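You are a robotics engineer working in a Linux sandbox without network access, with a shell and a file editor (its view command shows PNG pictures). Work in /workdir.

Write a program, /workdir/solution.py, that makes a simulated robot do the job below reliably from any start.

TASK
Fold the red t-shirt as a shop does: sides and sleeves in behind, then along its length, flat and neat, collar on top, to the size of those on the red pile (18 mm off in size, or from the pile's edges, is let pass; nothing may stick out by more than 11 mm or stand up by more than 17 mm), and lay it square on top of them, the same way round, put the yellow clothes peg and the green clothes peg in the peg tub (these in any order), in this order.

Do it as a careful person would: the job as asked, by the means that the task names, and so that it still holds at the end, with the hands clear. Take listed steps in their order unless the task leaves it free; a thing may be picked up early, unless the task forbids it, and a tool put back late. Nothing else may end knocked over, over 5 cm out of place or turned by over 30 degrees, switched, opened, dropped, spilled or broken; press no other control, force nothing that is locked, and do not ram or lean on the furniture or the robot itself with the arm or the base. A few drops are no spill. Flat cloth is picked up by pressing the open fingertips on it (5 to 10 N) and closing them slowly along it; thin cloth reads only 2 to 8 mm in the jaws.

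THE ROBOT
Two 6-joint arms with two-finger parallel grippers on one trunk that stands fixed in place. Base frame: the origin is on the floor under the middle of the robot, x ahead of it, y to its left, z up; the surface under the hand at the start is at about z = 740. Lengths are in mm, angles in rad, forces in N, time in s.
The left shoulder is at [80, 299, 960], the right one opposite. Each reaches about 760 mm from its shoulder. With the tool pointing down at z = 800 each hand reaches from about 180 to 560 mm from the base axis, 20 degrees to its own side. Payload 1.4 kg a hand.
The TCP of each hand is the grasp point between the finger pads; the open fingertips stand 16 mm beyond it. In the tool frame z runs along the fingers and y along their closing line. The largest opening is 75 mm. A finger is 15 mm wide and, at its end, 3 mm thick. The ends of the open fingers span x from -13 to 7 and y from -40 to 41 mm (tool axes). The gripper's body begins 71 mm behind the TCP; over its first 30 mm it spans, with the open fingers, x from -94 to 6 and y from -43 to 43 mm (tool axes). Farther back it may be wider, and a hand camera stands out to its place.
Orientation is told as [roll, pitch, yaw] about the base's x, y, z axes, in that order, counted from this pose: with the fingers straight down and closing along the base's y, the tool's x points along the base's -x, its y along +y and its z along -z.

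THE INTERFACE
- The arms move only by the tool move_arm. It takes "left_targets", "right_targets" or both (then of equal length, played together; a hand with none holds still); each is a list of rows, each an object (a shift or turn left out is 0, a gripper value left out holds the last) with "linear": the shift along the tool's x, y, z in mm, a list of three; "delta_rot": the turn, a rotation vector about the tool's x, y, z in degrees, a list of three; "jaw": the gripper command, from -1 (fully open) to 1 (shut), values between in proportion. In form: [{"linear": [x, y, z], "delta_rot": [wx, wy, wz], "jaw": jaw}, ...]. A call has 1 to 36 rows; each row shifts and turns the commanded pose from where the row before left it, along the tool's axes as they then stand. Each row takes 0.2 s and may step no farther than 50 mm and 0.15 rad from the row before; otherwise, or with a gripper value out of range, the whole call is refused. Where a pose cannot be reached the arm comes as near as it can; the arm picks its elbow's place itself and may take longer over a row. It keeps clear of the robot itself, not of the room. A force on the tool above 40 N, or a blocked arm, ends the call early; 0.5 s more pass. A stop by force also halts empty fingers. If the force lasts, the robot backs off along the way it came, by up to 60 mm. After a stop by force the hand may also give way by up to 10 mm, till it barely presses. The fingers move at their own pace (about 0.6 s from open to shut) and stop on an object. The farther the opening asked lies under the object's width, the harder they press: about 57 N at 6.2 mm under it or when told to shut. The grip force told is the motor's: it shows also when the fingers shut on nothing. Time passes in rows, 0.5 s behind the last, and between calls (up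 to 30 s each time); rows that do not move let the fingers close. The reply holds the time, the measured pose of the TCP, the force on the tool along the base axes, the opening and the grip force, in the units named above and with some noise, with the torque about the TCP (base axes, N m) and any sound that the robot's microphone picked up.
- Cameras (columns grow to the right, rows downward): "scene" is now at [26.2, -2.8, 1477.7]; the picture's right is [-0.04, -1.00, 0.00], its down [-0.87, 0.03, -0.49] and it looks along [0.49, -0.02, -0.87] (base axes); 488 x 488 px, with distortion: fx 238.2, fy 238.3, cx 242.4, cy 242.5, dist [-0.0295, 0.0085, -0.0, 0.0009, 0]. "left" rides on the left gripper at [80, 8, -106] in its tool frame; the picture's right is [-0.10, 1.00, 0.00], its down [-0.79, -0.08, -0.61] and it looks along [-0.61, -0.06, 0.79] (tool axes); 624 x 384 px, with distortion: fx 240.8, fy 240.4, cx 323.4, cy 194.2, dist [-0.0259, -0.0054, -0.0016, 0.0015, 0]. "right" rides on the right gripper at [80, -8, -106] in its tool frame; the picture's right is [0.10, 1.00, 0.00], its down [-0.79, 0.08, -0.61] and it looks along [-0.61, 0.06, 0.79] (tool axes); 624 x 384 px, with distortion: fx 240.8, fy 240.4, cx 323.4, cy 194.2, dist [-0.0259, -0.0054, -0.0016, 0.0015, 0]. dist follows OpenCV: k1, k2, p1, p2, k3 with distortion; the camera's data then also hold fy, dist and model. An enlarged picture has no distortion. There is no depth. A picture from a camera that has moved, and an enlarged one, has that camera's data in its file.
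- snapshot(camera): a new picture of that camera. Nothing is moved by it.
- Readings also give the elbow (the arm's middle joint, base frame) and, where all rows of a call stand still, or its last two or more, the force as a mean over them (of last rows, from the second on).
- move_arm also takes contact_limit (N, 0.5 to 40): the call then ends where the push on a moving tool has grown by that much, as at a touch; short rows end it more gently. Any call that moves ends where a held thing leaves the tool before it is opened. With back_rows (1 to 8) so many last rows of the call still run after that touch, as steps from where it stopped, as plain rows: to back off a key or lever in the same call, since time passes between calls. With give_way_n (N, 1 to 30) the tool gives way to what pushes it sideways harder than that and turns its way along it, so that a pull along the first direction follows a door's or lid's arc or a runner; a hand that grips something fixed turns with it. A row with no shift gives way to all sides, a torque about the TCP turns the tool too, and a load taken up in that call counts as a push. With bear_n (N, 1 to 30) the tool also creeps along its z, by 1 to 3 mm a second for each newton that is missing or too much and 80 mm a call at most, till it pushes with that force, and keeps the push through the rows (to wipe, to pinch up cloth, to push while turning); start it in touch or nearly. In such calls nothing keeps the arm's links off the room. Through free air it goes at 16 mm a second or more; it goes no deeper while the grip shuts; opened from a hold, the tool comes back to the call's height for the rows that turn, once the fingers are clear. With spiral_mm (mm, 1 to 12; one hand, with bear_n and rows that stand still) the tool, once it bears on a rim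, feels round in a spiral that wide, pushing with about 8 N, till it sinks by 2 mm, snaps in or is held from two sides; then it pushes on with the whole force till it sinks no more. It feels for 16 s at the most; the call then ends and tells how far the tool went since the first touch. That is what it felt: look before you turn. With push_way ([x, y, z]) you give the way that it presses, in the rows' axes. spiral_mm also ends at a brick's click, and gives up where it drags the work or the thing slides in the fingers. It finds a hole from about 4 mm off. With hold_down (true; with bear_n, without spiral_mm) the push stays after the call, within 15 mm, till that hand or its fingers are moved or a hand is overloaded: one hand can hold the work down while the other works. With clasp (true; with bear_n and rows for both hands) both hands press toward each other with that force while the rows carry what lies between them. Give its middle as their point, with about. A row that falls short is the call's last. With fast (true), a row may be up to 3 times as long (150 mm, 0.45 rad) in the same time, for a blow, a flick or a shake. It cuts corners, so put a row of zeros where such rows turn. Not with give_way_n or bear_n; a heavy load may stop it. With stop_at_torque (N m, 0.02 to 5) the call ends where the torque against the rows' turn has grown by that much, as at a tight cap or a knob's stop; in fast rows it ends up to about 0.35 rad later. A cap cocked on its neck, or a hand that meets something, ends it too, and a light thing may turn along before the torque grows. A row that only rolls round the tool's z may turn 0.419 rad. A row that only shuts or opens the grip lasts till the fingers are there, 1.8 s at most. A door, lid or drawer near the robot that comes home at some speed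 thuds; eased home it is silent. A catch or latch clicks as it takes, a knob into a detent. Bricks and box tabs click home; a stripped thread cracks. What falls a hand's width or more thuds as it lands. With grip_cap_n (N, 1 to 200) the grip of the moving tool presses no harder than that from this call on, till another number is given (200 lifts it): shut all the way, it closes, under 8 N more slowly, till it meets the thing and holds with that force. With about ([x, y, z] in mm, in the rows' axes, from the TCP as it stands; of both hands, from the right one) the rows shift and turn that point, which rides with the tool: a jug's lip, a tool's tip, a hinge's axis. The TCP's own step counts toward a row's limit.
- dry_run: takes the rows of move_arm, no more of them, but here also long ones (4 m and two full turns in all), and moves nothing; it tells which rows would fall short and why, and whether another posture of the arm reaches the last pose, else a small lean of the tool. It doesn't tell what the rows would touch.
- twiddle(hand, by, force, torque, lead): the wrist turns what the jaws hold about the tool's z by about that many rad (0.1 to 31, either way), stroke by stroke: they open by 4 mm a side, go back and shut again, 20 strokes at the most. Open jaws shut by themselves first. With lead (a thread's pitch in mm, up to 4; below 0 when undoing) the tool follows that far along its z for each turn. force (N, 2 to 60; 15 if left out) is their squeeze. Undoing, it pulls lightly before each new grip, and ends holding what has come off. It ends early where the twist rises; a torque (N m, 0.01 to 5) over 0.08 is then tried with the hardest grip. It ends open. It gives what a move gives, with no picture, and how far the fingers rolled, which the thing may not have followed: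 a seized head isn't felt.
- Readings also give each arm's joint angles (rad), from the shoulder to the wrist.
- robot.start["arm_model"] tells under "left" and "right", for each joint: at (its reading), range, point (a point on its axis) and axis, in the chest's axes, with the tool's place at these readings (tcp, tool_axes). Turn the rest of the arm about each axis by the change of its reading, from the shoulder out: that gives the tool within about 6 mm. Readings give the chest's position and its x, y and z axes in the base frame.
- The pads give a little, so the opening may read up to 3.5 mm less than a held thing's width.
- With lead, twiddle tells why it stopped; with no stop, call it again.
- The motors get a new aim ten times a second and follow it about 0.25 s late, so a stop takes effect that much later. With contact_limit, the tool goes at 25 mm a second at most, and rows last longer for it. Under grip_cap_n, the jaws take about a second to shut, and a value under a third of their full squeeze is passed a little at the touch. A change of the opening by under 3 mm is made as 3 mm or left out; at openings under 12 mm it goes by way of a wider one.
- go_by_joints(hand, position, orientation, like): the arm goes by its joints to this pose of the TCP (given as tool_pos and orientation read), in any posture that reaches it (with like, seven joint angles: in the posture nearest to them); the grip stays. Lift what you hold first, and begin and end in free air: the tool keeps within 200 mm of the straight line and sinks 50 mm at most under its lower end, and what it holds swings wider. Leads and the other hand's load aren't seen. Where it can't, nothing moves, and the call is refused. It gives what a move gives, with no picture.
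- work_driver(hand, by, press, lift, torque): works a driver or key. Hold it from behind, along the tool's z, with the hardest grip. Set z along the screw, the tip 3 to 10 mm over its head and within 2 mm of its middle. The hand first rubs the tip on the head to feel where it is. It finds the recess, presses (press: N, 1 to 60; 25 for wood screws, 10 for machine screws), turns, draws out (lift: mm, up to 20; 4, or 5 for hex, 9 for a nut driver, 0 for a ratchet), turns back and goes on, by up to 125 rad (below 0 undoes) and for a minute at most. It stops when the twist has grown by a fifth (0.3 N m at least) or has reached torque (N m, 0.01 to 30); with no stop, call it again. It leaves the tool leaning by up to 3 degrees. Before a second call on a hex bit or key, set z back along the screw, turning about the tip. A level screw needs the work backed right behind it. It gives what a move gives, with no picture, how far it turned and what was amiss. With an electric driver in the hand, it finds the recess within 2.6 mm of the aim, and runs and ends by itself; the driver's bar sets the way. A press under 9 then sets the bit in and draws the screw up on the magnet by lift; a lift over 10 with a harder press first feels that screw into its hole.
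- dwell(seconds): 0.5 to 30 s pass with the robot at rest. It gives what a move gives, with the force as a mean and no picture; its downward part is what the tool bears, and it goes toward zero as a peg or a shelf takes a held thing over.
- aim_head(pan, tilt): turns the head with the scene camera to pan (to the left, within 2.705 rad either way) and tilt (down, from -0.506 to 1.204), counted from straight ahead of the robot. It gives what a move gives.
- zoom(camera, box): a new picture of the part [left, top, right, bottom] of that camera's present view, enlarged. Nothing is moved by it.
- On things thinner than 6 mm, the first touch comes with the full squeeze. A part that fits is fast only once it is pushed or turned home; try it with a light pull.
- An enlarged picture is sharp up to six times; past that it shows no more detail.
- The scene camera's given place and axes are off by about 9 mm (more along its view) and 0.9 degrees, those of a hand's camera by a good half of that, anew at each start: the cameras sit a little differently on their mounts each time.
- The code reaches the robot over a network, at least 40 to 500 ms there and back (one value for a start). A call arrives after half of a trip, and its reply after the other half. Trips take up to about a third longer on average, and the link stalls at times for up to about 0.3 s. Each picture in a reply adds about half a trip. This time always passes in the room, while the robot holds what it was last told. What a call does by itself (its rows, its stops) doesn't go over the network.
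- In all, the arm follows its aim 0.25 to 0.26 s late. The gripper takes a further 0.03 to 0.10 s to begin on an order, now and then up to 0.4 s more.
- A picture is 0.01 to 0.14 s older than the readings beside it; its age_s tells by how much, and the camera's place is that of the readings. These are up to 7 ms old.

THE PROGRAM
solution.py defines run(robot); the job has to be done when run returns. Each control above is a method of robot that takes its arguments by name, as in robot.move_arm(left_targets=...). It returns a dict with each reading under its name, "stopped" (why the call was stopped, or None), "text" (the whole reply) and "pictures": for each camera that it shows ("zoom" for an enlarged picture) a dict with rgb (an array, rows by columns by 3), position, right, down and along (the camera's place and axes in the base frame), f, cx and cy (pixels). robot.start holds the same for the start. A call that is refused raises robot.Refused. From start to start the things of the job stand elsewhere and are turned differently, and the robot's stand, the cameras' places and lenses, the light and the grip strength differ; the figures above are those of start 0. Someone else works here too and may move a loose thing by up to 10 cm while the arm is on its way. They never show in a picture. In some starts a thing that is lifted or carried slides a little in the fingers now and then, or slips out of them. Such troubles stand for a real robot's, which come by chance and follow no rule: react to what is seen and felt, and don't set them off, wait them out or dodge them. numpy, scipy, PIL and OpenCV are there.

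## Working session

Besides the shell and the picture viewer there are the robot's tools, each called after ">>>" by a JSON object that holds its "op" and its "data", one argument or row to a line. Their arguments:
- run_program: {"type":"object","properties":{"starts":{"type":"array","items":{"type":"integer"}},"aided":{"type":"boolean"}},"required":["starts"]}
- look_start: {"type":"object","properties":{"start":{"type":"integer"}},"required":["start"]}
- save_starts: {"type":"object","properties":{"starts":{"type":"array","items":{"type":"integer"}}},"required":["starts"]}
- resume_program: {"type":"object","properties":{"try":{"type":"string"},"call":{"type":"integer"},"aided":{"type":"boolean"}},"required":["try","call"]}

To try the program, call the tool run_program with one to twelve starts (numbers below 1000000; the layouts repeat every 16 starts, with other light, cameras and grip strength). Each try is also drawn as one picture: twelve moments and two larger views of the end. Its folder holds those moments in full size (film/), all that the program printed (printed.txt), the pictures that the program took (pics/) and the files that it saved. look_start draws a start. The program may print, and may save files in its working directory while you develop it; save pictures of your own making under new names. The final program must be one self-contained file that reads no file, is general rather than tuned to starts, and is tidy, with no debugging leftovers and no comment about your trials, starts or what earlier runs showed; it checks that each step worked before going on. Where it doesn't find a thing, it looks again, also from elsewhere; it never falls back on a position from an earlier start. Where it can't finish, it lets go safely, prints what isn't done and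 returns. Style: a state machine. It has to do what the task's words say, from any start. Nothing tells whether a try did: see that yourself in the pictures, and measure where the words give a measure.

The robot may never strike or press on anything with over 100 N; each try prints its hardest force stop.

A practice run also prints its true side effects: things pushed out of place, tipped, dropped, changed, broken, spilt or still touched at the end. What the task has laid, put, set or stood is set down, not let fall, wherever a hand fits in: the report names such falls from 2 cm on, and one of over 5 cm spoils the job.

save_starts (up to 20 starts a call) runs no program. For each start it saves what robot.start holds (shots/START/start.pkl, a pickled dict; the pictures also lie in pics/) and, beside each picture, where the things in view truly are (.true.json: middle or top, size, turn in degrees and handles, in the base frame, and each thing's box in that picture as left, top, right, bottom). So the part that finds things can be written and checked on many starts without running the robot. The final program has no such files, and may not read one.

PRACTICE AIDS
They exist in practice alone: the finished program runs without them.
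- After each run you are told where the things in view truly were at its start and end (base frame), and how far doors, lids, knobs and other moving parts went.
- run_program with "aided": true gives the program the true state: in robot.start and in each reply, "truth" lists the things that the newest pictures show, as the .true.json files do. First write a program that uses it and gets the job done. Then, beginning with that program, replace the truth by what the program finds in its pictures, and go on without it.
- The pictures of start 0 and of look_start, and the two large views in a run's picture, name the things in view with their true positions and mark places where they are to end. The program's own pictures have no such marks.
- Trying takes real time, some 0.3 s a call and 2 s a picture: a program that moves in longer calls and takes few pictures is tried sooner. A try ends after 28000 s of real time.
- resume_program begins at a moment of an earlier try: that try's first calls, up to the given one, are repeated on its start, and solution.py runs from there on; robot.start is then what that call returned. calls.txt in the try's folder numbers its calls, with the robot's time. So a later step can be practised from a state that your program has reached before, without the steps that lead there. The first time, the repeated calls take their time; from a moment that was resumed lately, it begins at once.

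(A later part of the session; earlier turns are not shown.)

View /tmp/a.png

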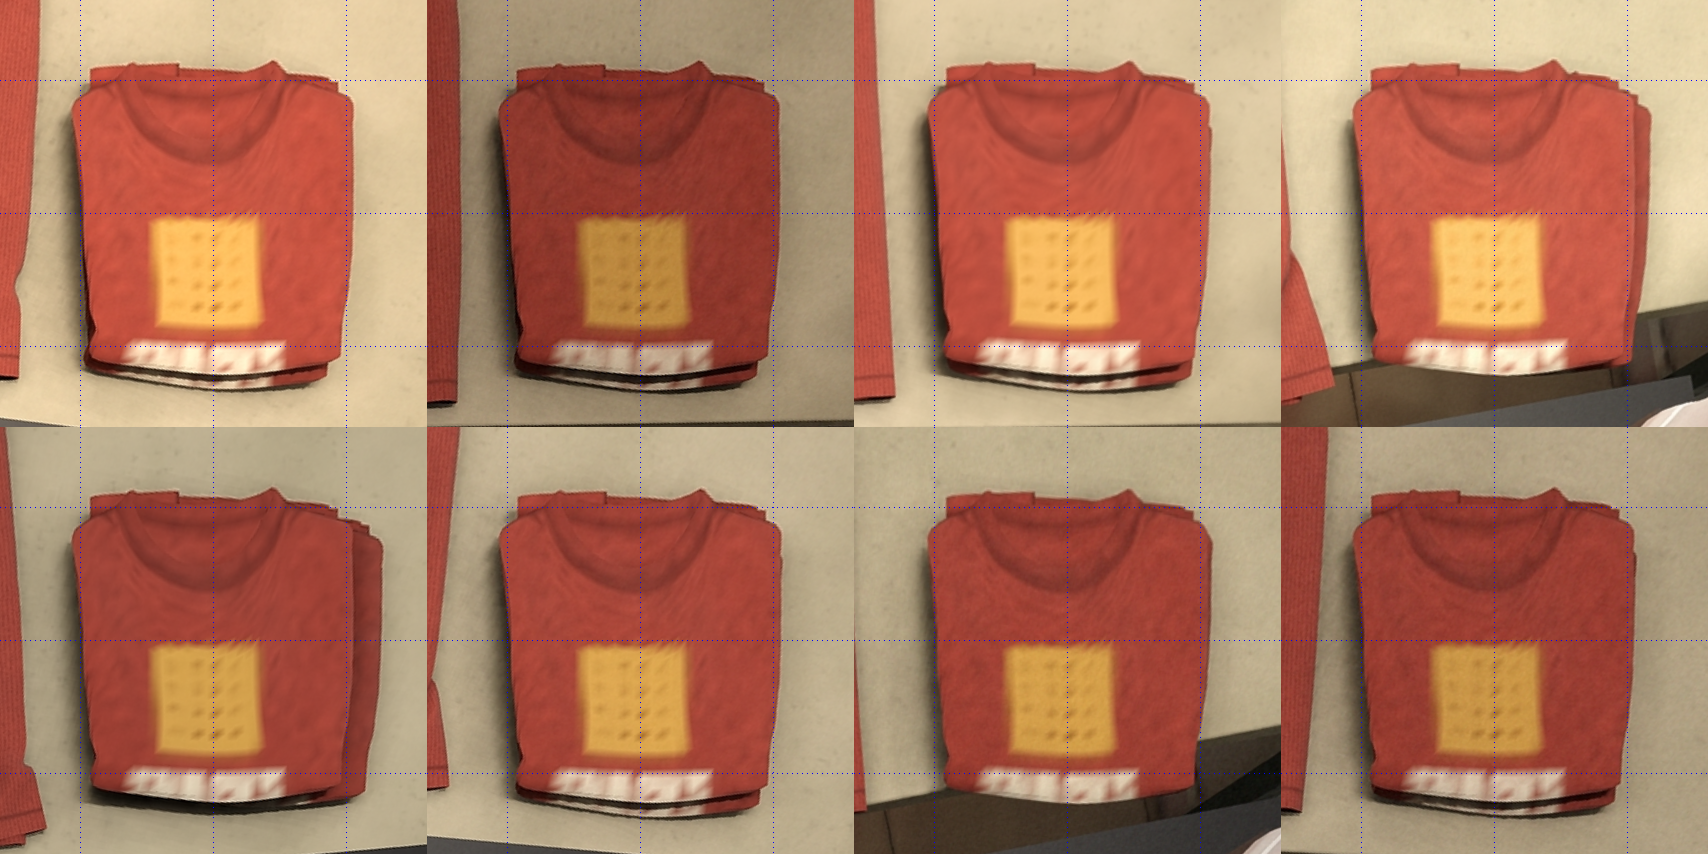

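```bash
cd /workdir; ls; ls dev; wc -l dev/*.py
```

```text
dev
pics
runs
shots
solution.py
start0
build.py
cal.py
cal2.pkl
cal2.py
cal3.py
cal4.py
clear.py
clear2.py
devlog.py
e1.py
e10.py
e11.py
e12.py
e13.py
e14.py
e15.py
e2.py
e3.py
e4.py
e5.py
e6.py
e7.py
e8.py
e9.py
fake.py
kin.py
layouts.py
lib0.py
lib1.py
m2.py
mont.py
onpile.py
p1_core.py
p2_cloth.py
rect.py
t_cal.py
t_fake.py
t_ik.py
t_pile.py
t_probe.py
t_reach.py
t_sh.py
tmpl.py
tops.py
    16 dev/build.py
    69 dev/cal.py
    64 dev/cal2.py
    41 dev/cal3.py
    25 dev/cal4.py
    32 dev/clear.py
    27 dev/clear2.py
    43 dev/devlog.py
    51 dev/e1.py
     5 dev/e10.py
   325 dev/e11.py
   272 dev/e12.py
   420 dev/e13.py
   454 dev/e14.py
   402 dev/e15.py
   105 dev/e2.py
    18 dev/e3.py
   106 dev/e4.py
    29 dev/e5.py
   237 dev/e6.py
   279 dev/e7.py
    28 dev/e8.py
    29 dev/e9.py
    26 dev/fake.py
    20 dev/kin.py
    28 dev/layouts.py
    49 dev/lib0.py
    28 dev/lib1.py
    10 dev/m2.py
    15 dev/mont.py
    14 dev/onpile.py
   693 dev/p1_core.py
   130 dev/p2_cloth.py
    23 dev/rect.py
    23 dev/t_cal.py
    48 dev/t_fake.py
    15 dev/t_ik.py
    11 dev/t_pile.py
    18 dev/t_probe.py
    16 dev/t_reach.py
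    19 dev/t_sh.py
    21 dev/tmpl.py
    19 dev/tops.py
  4303 total
```

```bash
cd /workdir; cat dev/p1_core.py
```

```text
"""Folds the red t-shirt, lays it on the pile, then puts the two clothes pegs in the tub."""
from itertools import islice, product

import cv2
import numpy as np
from scipy.optimize import least_squares
from scipy.spatial import cKDTree
from scipy.spatial.transform import Rotation

# Lengths are in mm, angles in rad, forces in N.
TABLE = 740.0
CLOTH = TABLE + 2.5
SIDES, SIGNS = ("left", "right"), (1, -1)
UP = np.array([0.0, 0.0, 1.0])


class Trouble(Exception):
    """A step did not work."""


class Barred(Trouble):
    """A move was not begun, since an arm could not have made it."""


# ---------------------------------------------------------------- geometry

def unit(v):
    v = np.asarray(v, float)
    return v / np.linalg.norm(v)


def heading(angle):
    return np.array([np.cos(angle), np.sin(angle)])


def bearing(v):
    return float(np.arctan2(v[1], v[0]))


def wrap(angle):
    return (angle + np.pi) % (2 * np.pi) - np.pi


def at(xy, z):
    return np.array([xy[0], xy[1], z], float)


def skew(a):
    return np.array([[0, -a[2], a[1]], [a[2], 0, -a[0]], [-a[1], a[0], 0]], float)


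def turn(vector):
    return cv2.Rodrigues(np.asarray(vector, float))[0]


def turn_vector(matrix):
    return Rotation.from_matrix(matrix).as_rotvec()


def dot(a, b):
    return (a * b).sum(axis=-1)


def cross(a, b):
    return a[..., [1, 2, 0]] * b[..., [2, 0, 1]] - a[..., [2, 0, 1]] * b[..., [1, 2, 0]]


def attitude(yaw, pitch=0.0, lean=0.0):
    """Tool axes: the hand camera faces `yaw`; the fingers are tipped that way by `pitch`, and to its left by `lean`."""
    return turn([0, 0, yaw]) @ turn([lean, 0, 0]) @ turn([0, -pitch, 0]) @ np.diag([-1.0, 1.0, -1.0])


def blend(a, b, t):
    """The pose at fraction t of the way from pose a to pose b."""
    return a[0] + t * (b[0] - a[0]), a[1] @ turn(t * turn_vector(a[1].T @ b[1]))


def stride(a, b):
    return np.linalg.norm(b[0] - a[0]), np.linalg.norm(turn_vector(a[1].T @ b[1]))


class Frame:
    """A place and a direction on the table; u runs along the direction and v to its left."""

    def __init__(self, origin, angle):
        self.origin, self.angle = np.array(origin[:2], float), float(angle)
        self.axes = np.array([heading(angle), heading(angle + np.pi / 2)])

    def world(self, uv):
        return np.asarray(uv, float) @ self.axes + self.origin

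    def local(self, xy):
        return (np.asarray(xy, float)[..., :2] - self.origin) @ self.axes.T


# ---------------------------------------------------------------- arms

JOINTS = [0, 1, 3, 4, 5, 6]
FRICTION = np.radians([0.4, 0.3, 0.92, 0.95, 0.78, 0.74])
SHOULDER_FRICTION = np.radians([0, 0.12, 0, 0, 0, 0])
STIFFNESS = np.array([80.0, 80.0, 80.0, 10.0, 10.0, 10.0])
FLEX = np.array([0.06, 0.15, 0.55])
TIP = np.array([0.0, 0.0, 16.0])
OPEN = 75.0
PLATE = np.array([169.0, 841.0])
HAND_PARTS = np.array([[80, 0, -106, 23], [6, 62, -75, 8], [6, -62, -75, 8], [-94, 62, -75, 8], [-94, -62, -75, 8]])
HAND_BULK = np.array([[-44, 0, -150, 43], [-44, 0, -120, 24], [0, 0, -110, 14], [40, 0, -108, 14], [80, 0, -106, 16],
                      [-16, 0, -45, 15], [-5, 0, 0, 15]] + [[x, y, -85, 15] for x in (-75, -44, -13) for y in (-42, 0, 42)])
TURNS = np.array(list(product(np.arange(-8, 9) * 0.07, repeat=3)))
SHOULDER_OUT, UPPER_ARM, FOREARM, FOREARM_BENT, WRIST, HAND, HAND_BENT = 20.0, 264.0, 252.3, 0.2404, 74.0, 182.4, 44.0


class Arm:
    """One arm: its joints as read and as commanded, and how its true pose differs from the readings."""

    def __init__(self, side, start):
        model = start["arm_model"][side]
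        chest = np.array(start["chest position"])
        self.side = side
        self.zero = np.array(model["at"])[JOINTS]
        self.points = np.array(model["point"])[JOINTS] + chest
        self.axes = np.array([unit(model["axis"][j]) for j in JOINTS])
        self.skews = [(skew(a), skew(a) @ skew(a)) for a in self.axes]
        self.limits = np.array(model["range"])[JOINTS] + [0.07, -0.07]
        self.limits[2, 0] = FOREARM_BENT + 0.3
        self.tcp = np.array(model["tcp"]) + chest
        self.tool = Rotation.from_matrix(np.array(model["tool_axes"]).T).as_matrix()
        self.base = self.points[0, :2]
        self.offset, self.flex = np.zeros(6), FLEX.copy()
        picture = start["pictures"][side]
        self.eye = self.tool.T @ (picture["position"] - self.tcp)
        self.eye_axes = self.tool.T @ camera_axes(picture)
        self.read(start)
        self.rest()

    def read(self, reply):
        self.joints = np.array(reply[self.side + "_joint angles"])[JOINTS]
        self.width = reply[self.side + "_width"]
        self.force = np.array(reply[self.side + "_wrist_force"])

    def rest(self):
        """Takes the arm's present readings for what it was last told."""
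        self.aim, self.command = self.joints, self.chain(self.joints)[:2]

    def chain(self, q):
        """TCP, tool axes, joint points and joint axes of the rigid arm."""
        spin, shift = np.eye(3), np.zeros(3)
        points, axes = np.empty((6, 3)), np.empty((6, 3))
        for j, angle in enumerate(q - self.zero):
            points[j], axes[j] = spin @ self.points[j] + shift, spin @ self.axes[j]
            spin = spin @ (np.eye(3) + np.sin(angle) * self.skews[j][0] + (1 - np.cos(angle)) * self.skews[j][1])
            shift = points[j] - spin @ self.points[j]
        return spin @ self.tcp + shift, spin @ self.tool, points, axes

    def unchain(self, point, tools):
        """Elbow-up joint angles of the rigid arm that put the fingertips at a point, for each of some attitudes."""
        x, z, sign = tools[..., 0], tools[..., 2], self.axes[0, 2]
        wrist = point - HAND_BENT * x - HAND * z - at(self.base, self.points[1, 2])
        facing = np.arctan2(wrist[:, 1], wrist[:, 0])
        out = np.c_[np.cos(facing), np.sin(facing), np.zeros(len(x))]
        tilt = np.arctan2(dot(z, out), -z[:, 2])
        level = -np.cos(tilt)[:, None] * out - np.sin(tilt)[:, None] * UP
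        far, high = dot(wrist, out) - SHOULDER_OUT - WRIST * np.sin(tilt), wrist[:, 2] + WRIST * np.cos(tilt)
        elbow = np.arccos(np.clip((far ** 2 + high ** 2 - UPPER_ARM ** 2 - FOREARM ** 2)
                                  / (2 * UPPER_ARM * FOREARM), -1, 1))
        shoulder = np.arctan2(far, high) - np.arctan2(FOREARM * np.sin(elbow), UPPER_ARM + FOREARM * np.cos(elbow))
        return np.c_[sign * facing, shoulder, elbow + FOREARM_BENT, np.pi - tilt - shoulder - elbow - FOREARM_BENT,
                     np.pi / 2 - sign * np.arcsin(dot(z, cross(UP, out))),
                     sign * np.arctan2(dot(x, cross(z, level)), dot(x, level))]

    def weight(self, q):
        """Torque of the arm's own weight about the shoulder, elbow and wrist, in N m."""
        tcp, tool, points, axes = self.chain(q)
        centres = np.array([(points[1] + points[2]) / 2, (points[2] + points[3]) / 2, points[3], points[4],
                            tcp + tool @ [-35, 0, -100]])
        masses = np.array([1.2, 1.0, 0.45, 0.4, 0.8]) * 9.81e-3
        return np.array([masses[j - 1:] @ cross(centres[j - 1:] - points[j], -UP) @ axes[j] for j in (1, 2, 3)])

    def bend(self, q):
        """True joint angles less the read ones."""
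        return self.offset + np.radians(np.r_[0, self.flex * self.weight(q), 0, 0])

    def friction(self, q):
        """How far a turning joint trails its command."""
        return FRICTION + SHOULDER_FRICTION * abs(self.weight(q)[0])

    def give(self, q, force):
        """How far the soft joints must be commanded beyond q for the fingertips to press with a force."""
        tcp, tool, points, axes = self.chain(q)
        return cross(axes, tcp + tool @ TIP - points) @ force / 1000 / STIFFNESS

    def clears_plate(self, q):
        """Whether the hand's camera and body, commanded to q, stay off the robot's base plate."""
        tcp, tool = self.chain(q)[:2]
        gaps = (tcp + HAND_PARTS[:, :3] @ tool.T)[:, [0, 2]] - PLATE
        return bool((gaps.max(axis=1) > HAND_PARTS[:, 3]).all())

    def bulk(self, q):
        """Balls (centre and radius) that fill the arm and its hand."""
        tcp, tool, points, _ = self.chain(q)
        links = np.vstack([np.linspace(points[j], points[j + 1], count) for j, count in ((1, 9), (2, 9), (3, 3))])
        return np.vstack([np.c_[links, np.full(len(links), 46)], np.c_[tcp + HAND_BULK[:, :3] @ tool.T, HAND_BULK[:, 3]]])

    def pose(self, q=None):
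        """True pose of the point between the fingertips, at the present joint readings unless others are given."""
        q = self.joints if q is None else q
        tcp, tool = self.chain(q + self.bend(q))[:2]
        return tcp + tool @ TIP, tool

    def goal(self):
        return self.pose(self.aim)

    def outward(self, point):
        return bearing(point[:2] - self.base)

    def first_of(self, point, tools):
        """Joint readings for the first of some attitudes that the arm's joints and the base plate allow at a point."""
        angles = self.unchain(point, tools)
        parts = point + (HAND_PARTS[:, :3] - TIP) @ tools.transpose(0, 2, 1)
        chosen = angles[0]
        for _ in range(2):
            readings = angles - self.bend(chosen)
            (tcp, tool), (tip, true_tool) = self.chain(chosen)[:2], self.pose(chosen)
            gaps = (tcp + ((parts - tip) @ true_tool + TIP) @ tool.T)[..., [0, 2]] - PLATE
            good = ((readings > self.limits[:, 0]) & (readings < self.limits[:, 1])).all(axis=1)
            good &= (angles[:, 2] > self.limits[2, 0]) & (gaps.max(axis=2) > HAND_PARTS[:, 3] + 3).all(axis=1)
            if not good.any():
                return None
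            chosen = readings[np.argmax(good)]
        return chosen

    def solve(self, pose, yield_by=0.0):
        """Joint readings that bring the fingertips to a pose, or None.

        The hand turns away from the attitude as far as it must, by yield_by at most; it rather tips outward or inward.
        """
        point, tool = pose
        q = self.first_of(point, tool[None])
        if q is not None or not yield_by:
            return q
        tips = np.outer(np.arange(0.015, yield_by, 0.015), [1, -1]).ravel()
        others = TURNS[np.linalg.norm(TURNS, axis=1) < yield_by]
        turns = np.vstack([tips[:, None] * at(heading(self.outward(point) - np.pi / 2), 0), others])
        order = np.argsort(np.r_[np.abs(tips), 1.4 * np.linalg.norm(others, axis=1) + 0.05])
        return self.first_of(point, Rotation.from_rotvec(turns[order]).as_matrix() @ tool)

    def reach(self, pose, yield_by=0.0):
        q = self.solve(pose, yield_by)
        if q is None:
            raise Barred(f"the {self.side} hand cannot reach {np.round(pose[0])}")
        return q


def clearance(balls, others):
    return float((np.linalg.norm(balls[:, None, :3] - others[:, :3], axis=2) - balls[:, 3:] - others[:, 3]).min())


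class Body:
    """Moves the arms along true poses, making up for the joints' friction."""

    def __init__(self, robot):
        self.robot = robot
        self.arms = {side: Arm(side, robot.start) for side in SIDES}

    def take(self, reply):
        for arm in self.arms.values():
            arm.read(reply)
        return reply

    def wait(self, seconds):
        return self.take(self.robot.dwell(seconds=seconds))

    def allows(self, goals):
        """Whether the hands can be at poses together without meeting each other or the robot."""
        targets = {}
        for side, goal in goals.items():
            arm = self.arms[side]
            q = arm.solve(goal)
            if q is None:
                return False
            targets[side + "_targets"] = [step_row(arm.command, arm.chain(q)[:2])]
        return "fall short" not in self.robot.dry_run(**targets)["text"]

    def send(self, tracks, widths=None, **options):
        """Commands joint tracks of equal length as rows, with an opening for each row if given."""
        poses = {s: [self.arms[s].command] + [self.arms[s].chain(q)[:2] for q in tracks[s]] for s in tracks}
        rows, reached = {s: [] for s in tracks}, {s: [] for s in tracks}
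        for i in range(len(next(iter(tracks.values())))):
            strides = [stride(poses[s][i], poses[s][i + 1]) for s in tracks]
            parts = int(max(max(length / 49, angle / 0.147) for length, angle in strides)) + 1
            for s in tracks:
                before = poses[s][i]
                for k in range(1, parts + 1):
                    after = blend(poses[s][i], poses[s][i + 1], k / parts)
                    row = step_row(before, after)
                    if widths and s in widths:
                        row["jaw"] = jaw(widths[s][i])
                    rows[s].append(row)
                    reached[s].append(after)
                    before = after
        total = len(next(iter(rows.values())))
        for first in range(0, total, 36):
            targets = {s + "_targets": rows[s][first:first + 36] for s in tracks}
            verdict = self.robot.dry_run(**targets)["text"]
            if "fall short" in verdict:
                if not first:
                    raise Barred(verdict)
                for s in tracks:
                    self.arms[s].aim = self.arms[s].joints
                raise Trouble(verdict)
            reply = self.take(self.robot.move_arm(**targets, **options))
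            for s in tracks:
                self.arms[s].command = reached[s][min(first + 36, total) - 1]
            if reply["stopped"] or "out of reach" in reply["text"]:
                for s in tracks:
                    self.arms[s].rest()
                raise Trouble(reply["stopped"] or "a hand could not go all the way")
        return reply

    def run(self, tracks, widths=None, settle=True, **options):
        """Runs joint tracks, each joint commanded ahead by its friction for as long as it turns."""
        commands = {}
        for side, track in tracks.items():
            arm = self.arms[side]
            steps = np.diff([arm.joints] + list(track), axis=0)
            commands[side] = [q + arm.friction(q) * np.clip(step / 0.003, -1, 1) for q, step in zip(track, steps)]
            commands[side] += [commands[side][-1], track[-1]] if settle else [track[-1]]
        reply = self.send(commands, {s: list(w) + [w[-1]] * 2 for s, w in (widths or {}).items()}, **options)
        for side, track in tracks.items():
            self.arms[side].aim = track[-1]
        return reply

    def follow(self, paths, widths=None, yield_by=1.8, **options):
        """Takes the fingertips through poses, one a row. Where a pose is out of reach, the attitude gives."""
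        tracks = {s: [self.arms[s].reach(pose, yield_by) for pose in paths[s]] for s in paths}
        return self.run(tracks, widths, **options)

    def glide(self, goals, step=25.0, widths=None, **options):
        """Straight lines to poses."""
        starts = {side: self.arms[side].goal() for side in goals}
        strides = [stride(starts[side], goals[side]) for side in goals]
< truncated lines 342-420 >
...       return cv2.remap(self.rgb, pixels[..., 0], pixels[..., 1], cv2.INTER_LINEAR)


def channels(rgb, blur=0.7):
    return cv2.split(cv2.GaussianBlur(rgb.astype(np.float32), (0, 0), blur))


def is_red(rgb):
    r, g, b = channels(rgb)
    return (g < 0.62 * r) & (b < 0.62 * r) & (b > 0.45 * g) & (r > 45)


def red_edges(rgb):
    """Pixels, to a fraction, where red meets something lighter."""
    r, g, _ = channels(rgb)
    level = g - 0.65 * r
    dark = cv2.dilate((r < 70).astype(np.uint8), np.ones((3, 3))) > 0
    found = []
    for down, right in ((1, 0), (0, 1)):
        a, b = level[:level.shape[0] - down, :level.shape[1] - right], level[down:, right:]
        rows, cols = np.nonzero((a * b < 0) & (np.abs(a - b) > 5) & ~dark[:a.shape[0], :a.shape[1]])
        t = a[rows, cols] / (a[rows, cols] - b[rows, cols])
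        found.append(np.c_[cols + t * right, rows + t * down])
    return np.vstack(found)


# ---------------------------------------------------------------- the shirt's pattern and calibration on it

# u runs from the hem to the collar, v from the middle to one side.
HALF_SHIRT = np.array([[0, 182], [295, 182], [281, 220], [379, 281], [388, 274.5], [429, 206], [457, 152],
                       [487, 73], [499, 57], [488, 35]], float)
SHIRT = np.vstack([HALF_SHIRT, [[483.5, 0]], HALF_SHIRT[::-1] * [1, -1]])
PRINT = np.array([[291, -42.5], [291, 42.5], [377, 42.5], [377, -42.5]])
FINGER_ENDS = np.array([[3.2, -38.6, 16.0], [3.2, 38.6, 16.0]])


class Outline:
    """Closed lines on the table, as close points with their normals."""

    def __init__(self, polygons, keep=None):
        points, normals = [], []
        for polygon in polygons:
            for a, b in zip(polygon, np.roll(polygon, -1, axis=0)):
                count = int(np.linalg.norm(b - a) / 1.5) + 1
                points.append(a + (b - a) * (np.arange(count)[:, None] + 0.5) / count)
                normals.append(np.tile(unit(b - a)[::-1] * [1, -1], (count, 1)))
        self.points, self.normals = np.vstack(points), np.vstack(normals)
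        if keep:
            kept = keep(*self.points.T)
            self.points, self.normals = self.points[kept], self.normals[kept]
        self.tree = cKDTree(self.points)


def register(view, outline, pivot, spread, scales, start=None):
    """The shift and the turn about a pivot that make a camera see the cloth's edges on an outline.

    Returns them (mm, degrees), the number of edge pixels that fit, and the information matrix.
    """
    pixels = red_edges(view.rgb)
    x = np.zeros(6) if start is None else np.array(start, float)
    if len(pixels) < 30:
        return x, 0, np.zeros((6, 6))
    sights = view.sights(pixels) @ view.axes.T
    prior = np.diag(np.repeat(spread, 3) ** -2.0)
    for scale in scales:
        spin = turn(np.radians(x[3:]))
        place, rays = pivot + spin @ (view.place - pivot) + x[:3], sights @ spin.T
        rays = rays[rays[:, 2] < -0.15]
        spots = place + rays * ((CLOTH - place[2]) / rays[:, 2])[:, None]
        gap, nearest = outline.tree.query(spots[:, :2])
        normals = outline.normals[nearest]
        planes = np.c_[normals, -(normals * rays[:, :2]).sum(axis=1) / rays[:, 2]]
        per_mm = view.focus[0] * rays[:, 2] / (CLOTH - place[2]) / np.linalg.norm(planes, axis=1)
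        errors = ((spots[:, :2] - outline.points[nearest]) * normals).sum(axis=1) * per_mm
        slopes = np.c_[planes, np.radians(cross(spots - pivot - x[:3], planes))] * per_mm[:, None]
        weights = (gap * per_mm < 5 * scale) / (scale ** 2 + errors ** 2) / 12
        information = (slopes.T * weights) @ slopes
        x = x - np.linalg.solve(information + prior, (slopes.T * weights) @ errors + prior @ x)
    return x, int((gap * per_mm < 1.5).sum()), information


COARSE = [25, 20, 16, 12, 10, 8, 6, 5, 4, 3, 2, 2, 1.5, 1, 1, 0.8, 0.8]


def finger_pixels(pictures, expected):
    """Where the two open fingertips show in a hand camera: the tops of what stays dark in all its pictures."""
    light = np.percentile([p["rgb"].max(axis=2) for p in pictures], 75, axis=0).astype(np.float32)
    found = []
    for u, v in np.round(expected).astype(int):
        patch = cv2.resize(light[v - 30:v + 45, u - 30:u + 30], None, fx=4, fy=4, interpolation=cv2.INTER_LINEAR)
        dark = patch < (np.percentile(patch, 4) + np.median(patch[:60])) / 2
        count, labels, stats, _ = cv2.connectedComponentsWithStats(dark.astype(np.uint8))
        if count < 2:
            return expected
        rows, cols = np.nonzero(labels == 1 + np.argmax(stats[1:, cv2.CC_STAT_AREA]))
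        top = rows < rows.min() + 8
        found.append([u - 30 + (cols[top].mean() - 1.5) / 4, v - 30 + (rows.min() - 2) / 4])
    return np.array(found)


class Eyes:
    """The cameras, and the calibration that puts them and the two arms in one frame."""

    def __init__(self, body):
        self.body, self.robot = body, body.robot
        self.shift, self.spin = np.zeros(3), np.eye(3)
        self.whole = None

    def scene_view(self, picture):
        axes = camera_axes(picture)
        return View(picture, picture["position"] + axes @ self.shift, axes @ self.spin)

    def aim(self, pan, tilt):
        self.body.take(self.robot.aim_head(pan=pan, tilt=tilt))
        return self.scene()

    def scene(self):
        self.whole = self.scene_view(self.robot.snapshot(camera="scene")["pictures"]["scene"])
        return self.whole

    def close_up(self, points, margin=30.0):
        """An enlarged scene picture of the part of the table that holds some points."""
        corners = [at(p + np.array(d) * margin, z) for p in np.asarray(points, float)[:, :2]
                   for d in ((1, 1), (1, -1), (-1, 1), (-1, -1)) for z in (TABLE, TABLE + 50)]
        pixels = self.whole.project(corners)
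        size = np.array(self.whole.rgb.shape[1::-1]) - 1
        half = min(max(np.ptp(pixels, axis=0).max() / 2, 42), size.min() / 2)
        middle = np.clip((pixels.min(axis=0) + pixels.max(axis=0)) / 2, half, size - half)
        box = [int(v) for v in np.r_[middle - half, middle + half]]
        return self.scene_view(self.robot.zoom(camera="scene", box=box)["pictures"]["zoom"])

    def hand_picture(self, side):
        return self.robot.snapshot(camera=side)["pictures"][side]

    def hand_view(self, side, picture=None, joints=None):
        arm = self.body.arms[side]
        tip, tool = arm.pose(joints)
        picture = self.hand_picture(side) if picture is None else picture
        return View(picture, tip + tool @ (arm.eye - TIP), tool @ arm.eye_axes)

    def fit_scene(self, view, shirt):
        """Corrects the scene camera so that it sees the flat shirt at a given place."""
        outline = Outline([shirt.world(SHIRT), shirt.world(PRINT)])
        x, fitting, _ = register(view, outline, view.place, (10.0, 1.0), COARSE)
        given = view.axes @ self.spin.T
        self.shift = self.shift + given.T @ x[:3]
        view.place, view.axes = view.place + x[:3], turn(np.radians(x[3:])) @ view.axes
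        self.spin = given.T @ view.axes
        return fitting

    def fit_mount(self, side, pictures):
        """Places a hand camera by where it sees its own open fingertips."""
        arm = self.body.arms[side]
        view = View(pictures[0], arm.eye, arm.eye_axes)
        rays = view.sights(finger_pixels(pictures, view.project(FINGER_ENDS))) @ arm.eye_axes.T
        depths = np.linalg.lstsq(np.c_[-rays[0], rays[1]], FINGER_ENDS[1] - FINGER_ENDS[0], rcond=None)[0]
        eye = FINGER_ENDS.mean(axis=0) - (rays * depths[:, None]).mean(axis=0)
        if np.linalg.norm(eye - arm.eye) < 32:
            arm.eye = eye

    def fit_arms(self, shots, shirt):
        """Fits the joints' errors and the shirt's place to hand pictures of the flat shirt.

        shots holds (side, joint readings, picture). Returns the shirt's place and each picture's misfit in mm.
        """
        arms, seen = self.body.arms, shirt
        mounts = {side: (arm.eye.copy(), arm.eye_axes.copy()) for side, arm in arms.items()}
        spread = np.r_[[1.0, 1.5, 1.5, 2.5, 2.5, 2.5], [0.06, 0.2, 0.5], [0.6] * 3]
        spread = np.r_[spread, spread, 15.0, 15.0, 1.0]
        x, scatter = np.zeros(27), np.diag([1.8] * 3 + [0.3] * 3) ** 2
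        for wide in (True, False, False):
            outline, equations = Outline([shirt.world(SHIRT), shirt.world(PRINT)]), []
            for side, joints, picture in shots:
                arm, view = arms[side], self.hand_view(side, picture, joints)
                tip, tool = arm.pose(joints)
                starts = [np.zeros(6)] + ([np.r_[0, 0, 0, 4 * d] for d in np.vstack([np.eye(3), -np.eye(3)])] * wide)
                fits = [register(view, outline, tip, (15.0, 4.0), COARSE[0 if wide else 4:], s) for s in starts]
                change, fitting, information = max(fits, key=lambda fit: fit[1])
                _, _, points, axes = arm.chain(joints + arm.bend(joints))
                by_joint = np.c_[np.radians(cross(axes, tip - points)), axes].T
                slopes, first = np.zeros((6, 27)), 12 * SIDES.index(side)
                slopes[:, first:first + 12] = np.c_[by_joint, by_joint[:, 1:4] * arm.weight(joints),
                                                    np.vstack([np.zeros((3, 3)), tool])]
                slopes[:2, 24:26] = -np.eye(2)
                slopes[:, 26] = -np.r_[np.radians(cross(UP, tip - at(shirt.origin, 0))), UP]
                noise = np.linalg.inv(information + 1e-4 * np.eye(6)) + scatter * (1 if fitting > 150 else 100)
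                equations.append((np.linalg.inv(np.linalg.cholesky(noise)), slopes, change + slopes @ x))
            trust = np.ones(len(equations))
            for _ in range(8):
                rows = np.vstack([t * w @ s for t, (w, s, _) in zip(trust, equations)] + [np.diag(1 / spread)])
                sides = np.concatenate([t * w @ c for t, (w, _, c) in zip(trust, equations)] + [np.zeros(27)])
                x = np.linalg.lstsq(rows, sides, rcond=None)[0]
                trust = np.array([(1 + np.sum((w @ (s @ x - c)) ** 2) / 12) ** -0.5 for w, s, c in equations])
            for side, values in zip(SIDES, x[:24].reshape(2, 12)):
                arm, spin = arms[side], turn(np.radians(values[9:]))
                arm.offset, arm.flex = np.radians(values[:6]), FLEX + values[6:9]
                arm.eye, arm.eye_axes = TIP + spin @ (mounts[side][0] - TIP), spin @ mounts[side][1]
            shirt = Frame(seen.origin + x[24:26], seen.angle + np.radians(x[26]))
        return shirt, np.array([np.linalg.norm((s @ x - c)[:3]) for _, s, c in equations])


def survey_poses(arm, shirt, corner, far_corner, count):
    """Varied poses over a part of the table from which the hand's camera sees much of the shirt's outline."""
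    chance = np.random.default_rng(7)
    marks = Outline([shirt.world(SHIRT), shirt.world(PRINT)]).points[::12]
    marks = np.c_[marks, np.full(len(marks), CLOTH)]
    poses = []
    for k in range(count):
        share = np.array([k * 0.618 % 1, (k + 0.5) / count])
        point = at(corner + share * np.subtract(far_corner, corner), TABLE + (280 if k % 4 == 2 else 100))
        options = []
        for _ in range(6):
            yaw = arm.outward(point) + chance.uniform(-1.3, 1.3)
            q = arm.solve((point, attitude(yaw, *chance.uniform(-0.2, 0.2, 2))), 0.75)
            if q is not None:
                tool = arm.pose(q)[1]
                local = (marks - point - tool @ (arm.eye - TIP)) @ tool @ arm.eye_axes
                flat = local[:, :2] / np.maximum(local[:, 2:], 1)
                seen = flat[(np.abs(flat[:, 0]) < 1.2) & (flat[:, 1] > -0.72) & (flat[:, 1] < -0.05)]
                if len(seen) > 8:
                    options.append((np.linalg.det(np.cov(seen.T)) * len(seen), (point, tool)))
        if options:
            poses.append(max(options, key=lambda option: option[0])[1])
    return sorted(poses, key=lambda pose: bearing(-pose[1][:2, 0]))


def fit_pattern(view, outline, guess, reach=80, turns=0.6):
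    """The frame, near a guess, in which the cloth's edges lie on a part of its outline; and the share of that seen."""
    cell, centre = 3.0, outline.points.mean(axis=0)
    half = int(np.linalg.norm(outline.points - centre, axis=1).max() / cell) + 6
    span = np.arange(-half - int(reach / cell), half + int(reach / cell) + 1) * cell
    plan = view.plan(Frame(guess.world(centre), 0), span, span, CLOTH)
    red = is_red(plan)
    signs = (red * 1.0 - (~red & (plan[..., 0] > 90))).astype(np.float32)
    best = (-np.inf, guess)
    for angle in guess.angle + np.arange(-turns, turns + 0.01, 0.04):
        weights = np.zeros((2 * half + 1,) * 2, np.float32)
        for gap in (-12, -8, -4, 4, 8, 12):
            cells = np.round(Frame((0, 0), angle).world(outline.points - centre + gap * outline.normals) / cell)
            weights[tuple(cells.astype(int).T + half)] = np.sign(gap)
        _, score, _, (col, row) = cv2.minMaxLoc(cv2.matchTemplate(signs, weights, cv2.TM_CCORR))
        middle = guess.world(centre) + span[[row + half, col + half]]
        best = max(best, (score / np.abs(weights).sum(), Frame(middle - Frame((0, 0), angle).world(centre), angle)),
                   key=lambda fit: fit[0])
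    frame, edges = best[1], view.onto(red_edges(view.rgb), CLOTH)
    if len(edges) < 30:
        return frame, 0.0
    tree, marks, normals = cKDTree(edges), outline.points[::3], outline.normals[::3]
    for scale in (4, 3, 3, 2, 2, 2):
        gap, nearest = tree.query(frame.world(marks))
        errors = dot(frame.local(edges[nearest]) - marks, normals)
        slopes = np.c_[normals, marks[:, 0] * normals[:, 1] - marks[:, 1] * normals[:, 0]]
        weighted = slopes.T / ((1.5 * scale) ** 2 + gap ** 2) * (gap < 5 * scale)
        change = np.linalg.solve(weighted @ slopes + 1e-6 * np.eye(3), weighted @ errors)
        frame = Frame(frame.world(change[:2]), frame.angle + change[2])
    return frame, float(np.mean(gap < 5))


def find_flat_shirt(view):
    """The place of the spread shirt (origin in the middle of the hem, u toward the collar), or None."""
    cell, reach = 6.0, 60
    xs, ys = np.arange(-100, 1100, cell), np.arange(-1000, 700, cell)
    red = is_red(view.plan(Frame((0, 0), 0), xs, ys, CLOTH)).astype(np.float32)
    best = (0.0, None)
    for angle in np.radians(np.arange(-180, 180, 4)):
        shape = np.zeros((2 * reach + 1,) * 2, np.float32)
        corners = Frame((0, 0), angle).world(SHIRT - [250, 0]) / cell + reach
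        cv2.fillPoly(shape, [np.round(corners[:, ::-1]).astype(np.int32)], 1.0)
        weights = 1.5 * shape - 0.5 * cv2.dilate(shape, np.ones((9, 9)))
        _, score, _, (col, row) = cv2.minMaxLoc(cv2.matchTemplate(red, weights, cv2.TM_CCORR))
        middle = np.array([xs[row + reach], ys[col + reach]])
        best = max(best, (score / shape.sum(), Frame(middle - 250 * heading(angle), angle)), key=lambda b: b[0])
    return best[1] if best[0] > 0.7 else None
```

```bash
cd /workdir; cat dev/p2_cloth.py
```

```text
# ---------------------------------------------------------------- seeing the cloth

def rectangle(length, width):
    return np.array([[1, 1], [1, -1], [-1, -1], [-1, 1]]) * [length / 2, width / 2]


def cloth_outline(view, z, pile):
    """Points round the largest red patch on the level z, leaving out the pile's corners' hull."""
    cell, origin = 1.5, np.array([120.0, -900.0])
    red = is_red(view.plan(Frame(origin, 0), np.arange(0, 750, cell), np.arange(0, 1300, cell), z)).astype(np.uint8)
    if pile is not None:
        hull = (view.onto(view.project(pile), z) - origin) / cell
        cv2.fillConvexPoly(red, cv2.convexHull(np.round(hull[:, ::-1]).astype(np.int32)), 0)
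    red = cv2.morphologyEx(red, cv2.MORPH_OPEN, np.ones((3, 3)))
    contours = cv2.findContours(cv2.morphologyEx(red, cv2.MORPH_CLOSE, np.ones((3, 3))), cv2.RETR_EXTERNAL,
                                cv2.CHAIN_APPROX_NONE)[0]
    if not contours:
        raise Trouble("the shirt is not in view")
    return max(contours, key=cv2.contourArea)[:, 0, ::-1] * cell + origin


def border(points, start, end, sign):
    """The straight line v = offset + slope * u along one side of an outline, between two values of u."""
    us = np.arange(start, end, 6.0)
    near = np.abs(points[:, 0] - us[:, None]) < 3
    seen = near.any(axis=1)
    if seen.sum() < 5:
        raise Trouble("an edge of the shirt is not in view")
    us, vs = us[seen], sign * np.where(near, sign * points[:, 1], -np.inf).max(axis=1)[seen]
    weights = np.ones(len(us))
    for _ in range(10):
        slope, offset = np.polyfit(us, vs, 1, w=weights)
        weights = (1 + ((vs - offset - slope * us) / 3) ** 2) ** -0.5
    return offset, slope


def furthest(points, direction):
    return points[np.argmax(points @ direction)]


# ---------------------------------------------------------------- handling the cloth

PINCH_FORCE = 7.0


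def pinch_poses(arm, spots, yaw, pitch=0.0, lean=0.0, z=CLOTH, skew=0.6):
    """Poses for a pinch that the arm's reach and the base plate allow, those nearest to a wanted one first.

    spots holds places on the table, the better ones first; each pose comes with the index of its place.
    """
    choices = np.array(list(product(range(len(spots)), np.arange(-skew, skew + 0.01, 0.1), np.arange(-0.5, 0.88, 0.05))))
    for index, turned, tipped in choices[np.argsort(np.sum(((choices - [0, 0, pitch]) / [3, 0.3, 0.35]) ** 2, axis=1))]:
        point, tool = at(spots[int(index)], z + 7 * abs(np.sin(tipped))), attitude(yaw + turned, tipped, lean)
        q = arm.solve((point + 35 * UP, tool))
        q = q if q is None else arm.solve((point + at(6 * heading(arm.outward(point)), 0), tool))
        if q is not None:
            push = arm.give(q, -1.15 * PINCH_FORCE * UP)
            if arm.clears_plate(q + push + arm.friction(q) * np.clip(push / 0.003, -1, 1)):
                yield int(index), (point, tool)


def pinch_pose(arm, xy, yaw, pitch=0.0, lean=0.0, z=CLOTH, skew=0.6):
    for _, pose in pinch_poses(arm, [xy], yaw, pitch, lean, z, skew):
        return pose
    raise Trouble(f"the {arm.side} hand cannot reach {np.round(xy)}")


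def facing(tool):
    """The yaw and the pitch of an attitude."""
    return bearing(tool[:, 1]) - np.pi / 2, float(np.arctan2(-tool[2, 0], -tool[2, 2]))


def pinch_pair(body, spots, yaw, lean, z, pitch=0.3, skew=0.3):
    """Mirrored poses for a pinch with both hands that keep the arms apart; yaw holds each hand's own."""
    options = {}
    for (side, arm), sign in zip(body.arms.items(), SIGNS):
        options[side] = []
        for _, pose in islice(pinch_poses(arm, [spots[side]], yaw[side], pitch, -sign * lean, z, skew), 60):
            q, (turned, tipped) = arm.reach(pose, 0.2), facing(pose[1])
            cost = (wrap(turned - yaw[side]) / 0.3) ** 2 + ((tipped - pitch) / 0.45) ** 2
            options[side].append((cost, arm.bulk(q + arm.give(q, -PINCH_FORCE * UP)), pose))
    pairs = [(a[0] + b[0] + max(0, 40 - clearance(a[1], b[1])), a[2], b[2])
             for a, b in product(options["left"], options["right"])]
    if not pairs:
        raise Trouble("the hands cannot both reach the shirt")
    return dict(zip(SIDES, min(pairs, key=lambda pair: pair[0])[1:]))


def pinch(body, poses, opening, sweep=0.0, force=PINCH_FORCE):
    """Presses the open fingertips on the cloth, closes them along it and lifts a little.

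    A leaning hand keeps its lower finger on the table, and shifts toward the other by sweep while they close.
    """
    def shifted(pose, width, height):
        point, tool = pose
        way = at(unit(tool[:2, 1]), 0) * np.sign(tool[2, 1])
        return point + (height + width / 2 * abs(tool[2, 1])) * UP + (1 - width / opening) * sweep * way, tool

    body.travel({s: shifted(pose, opening, 35) for s, pose in poses.items()}, dict.fromkeys(poses, opening))
    for s, (p, t) in poses.items(): log('pinch', s, p, np.degrees(facing(t)))  # DEV
    heights = [24, 14, 7, 2] + [0] * 11
    forces = force * np.r_[0, 0, 0, 0, 0.3, 0.6, np.linspace(0.85, 1.15, 9)]
    widths = np.r_[[opening] * 6, np.linspace(opening, 0, 7), 0, 0]
    tracks = {}
    for side, pose in poses.items():
        arm = body.arms[side]
        angles = [arm.reach(shifted(pose, width, height), 0.3) for height, width in zip(heights, widths)]
        tracks[side] = [q + arm.give(q, -push * UP) for q, push in zip(angles, forces)]
    body.run(tracks, dict.fromkeys(poses, widths), settle=False)
    for s in poses: log('closed', s, body.arms[s].pose()[0] - shifted(poses[s], 0, 0)[0], body.arms[s].width, body.arms[s].force)  # DEV
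    body.follow({s: [shifted(pose, 0, height) for height in (0, 8, 16)] for s, pose in poses.items()})
    if any(body.arms[s].width < 1 for s in poses):
        raise Trouble("a pinch took no cloth")


def let_go(body, sides, opening=22.0):
    """Opens the fingers and draws them back along themselves."""
    body.grip({s: [opening] for s in sides})
    paths = {}
    for side in sides:
        point, tool = body.arms[side].goal()
        paths[side] = [(point - tool[:, 2] * back + rise * UP, tool)
                       for back, rise in ((10, 0), (22, 2), (30, 15), (30, 45), (30, 75))]
    body.follow(paths)


def fractions(count):
    return np.arange(1, count + 1) / count
```

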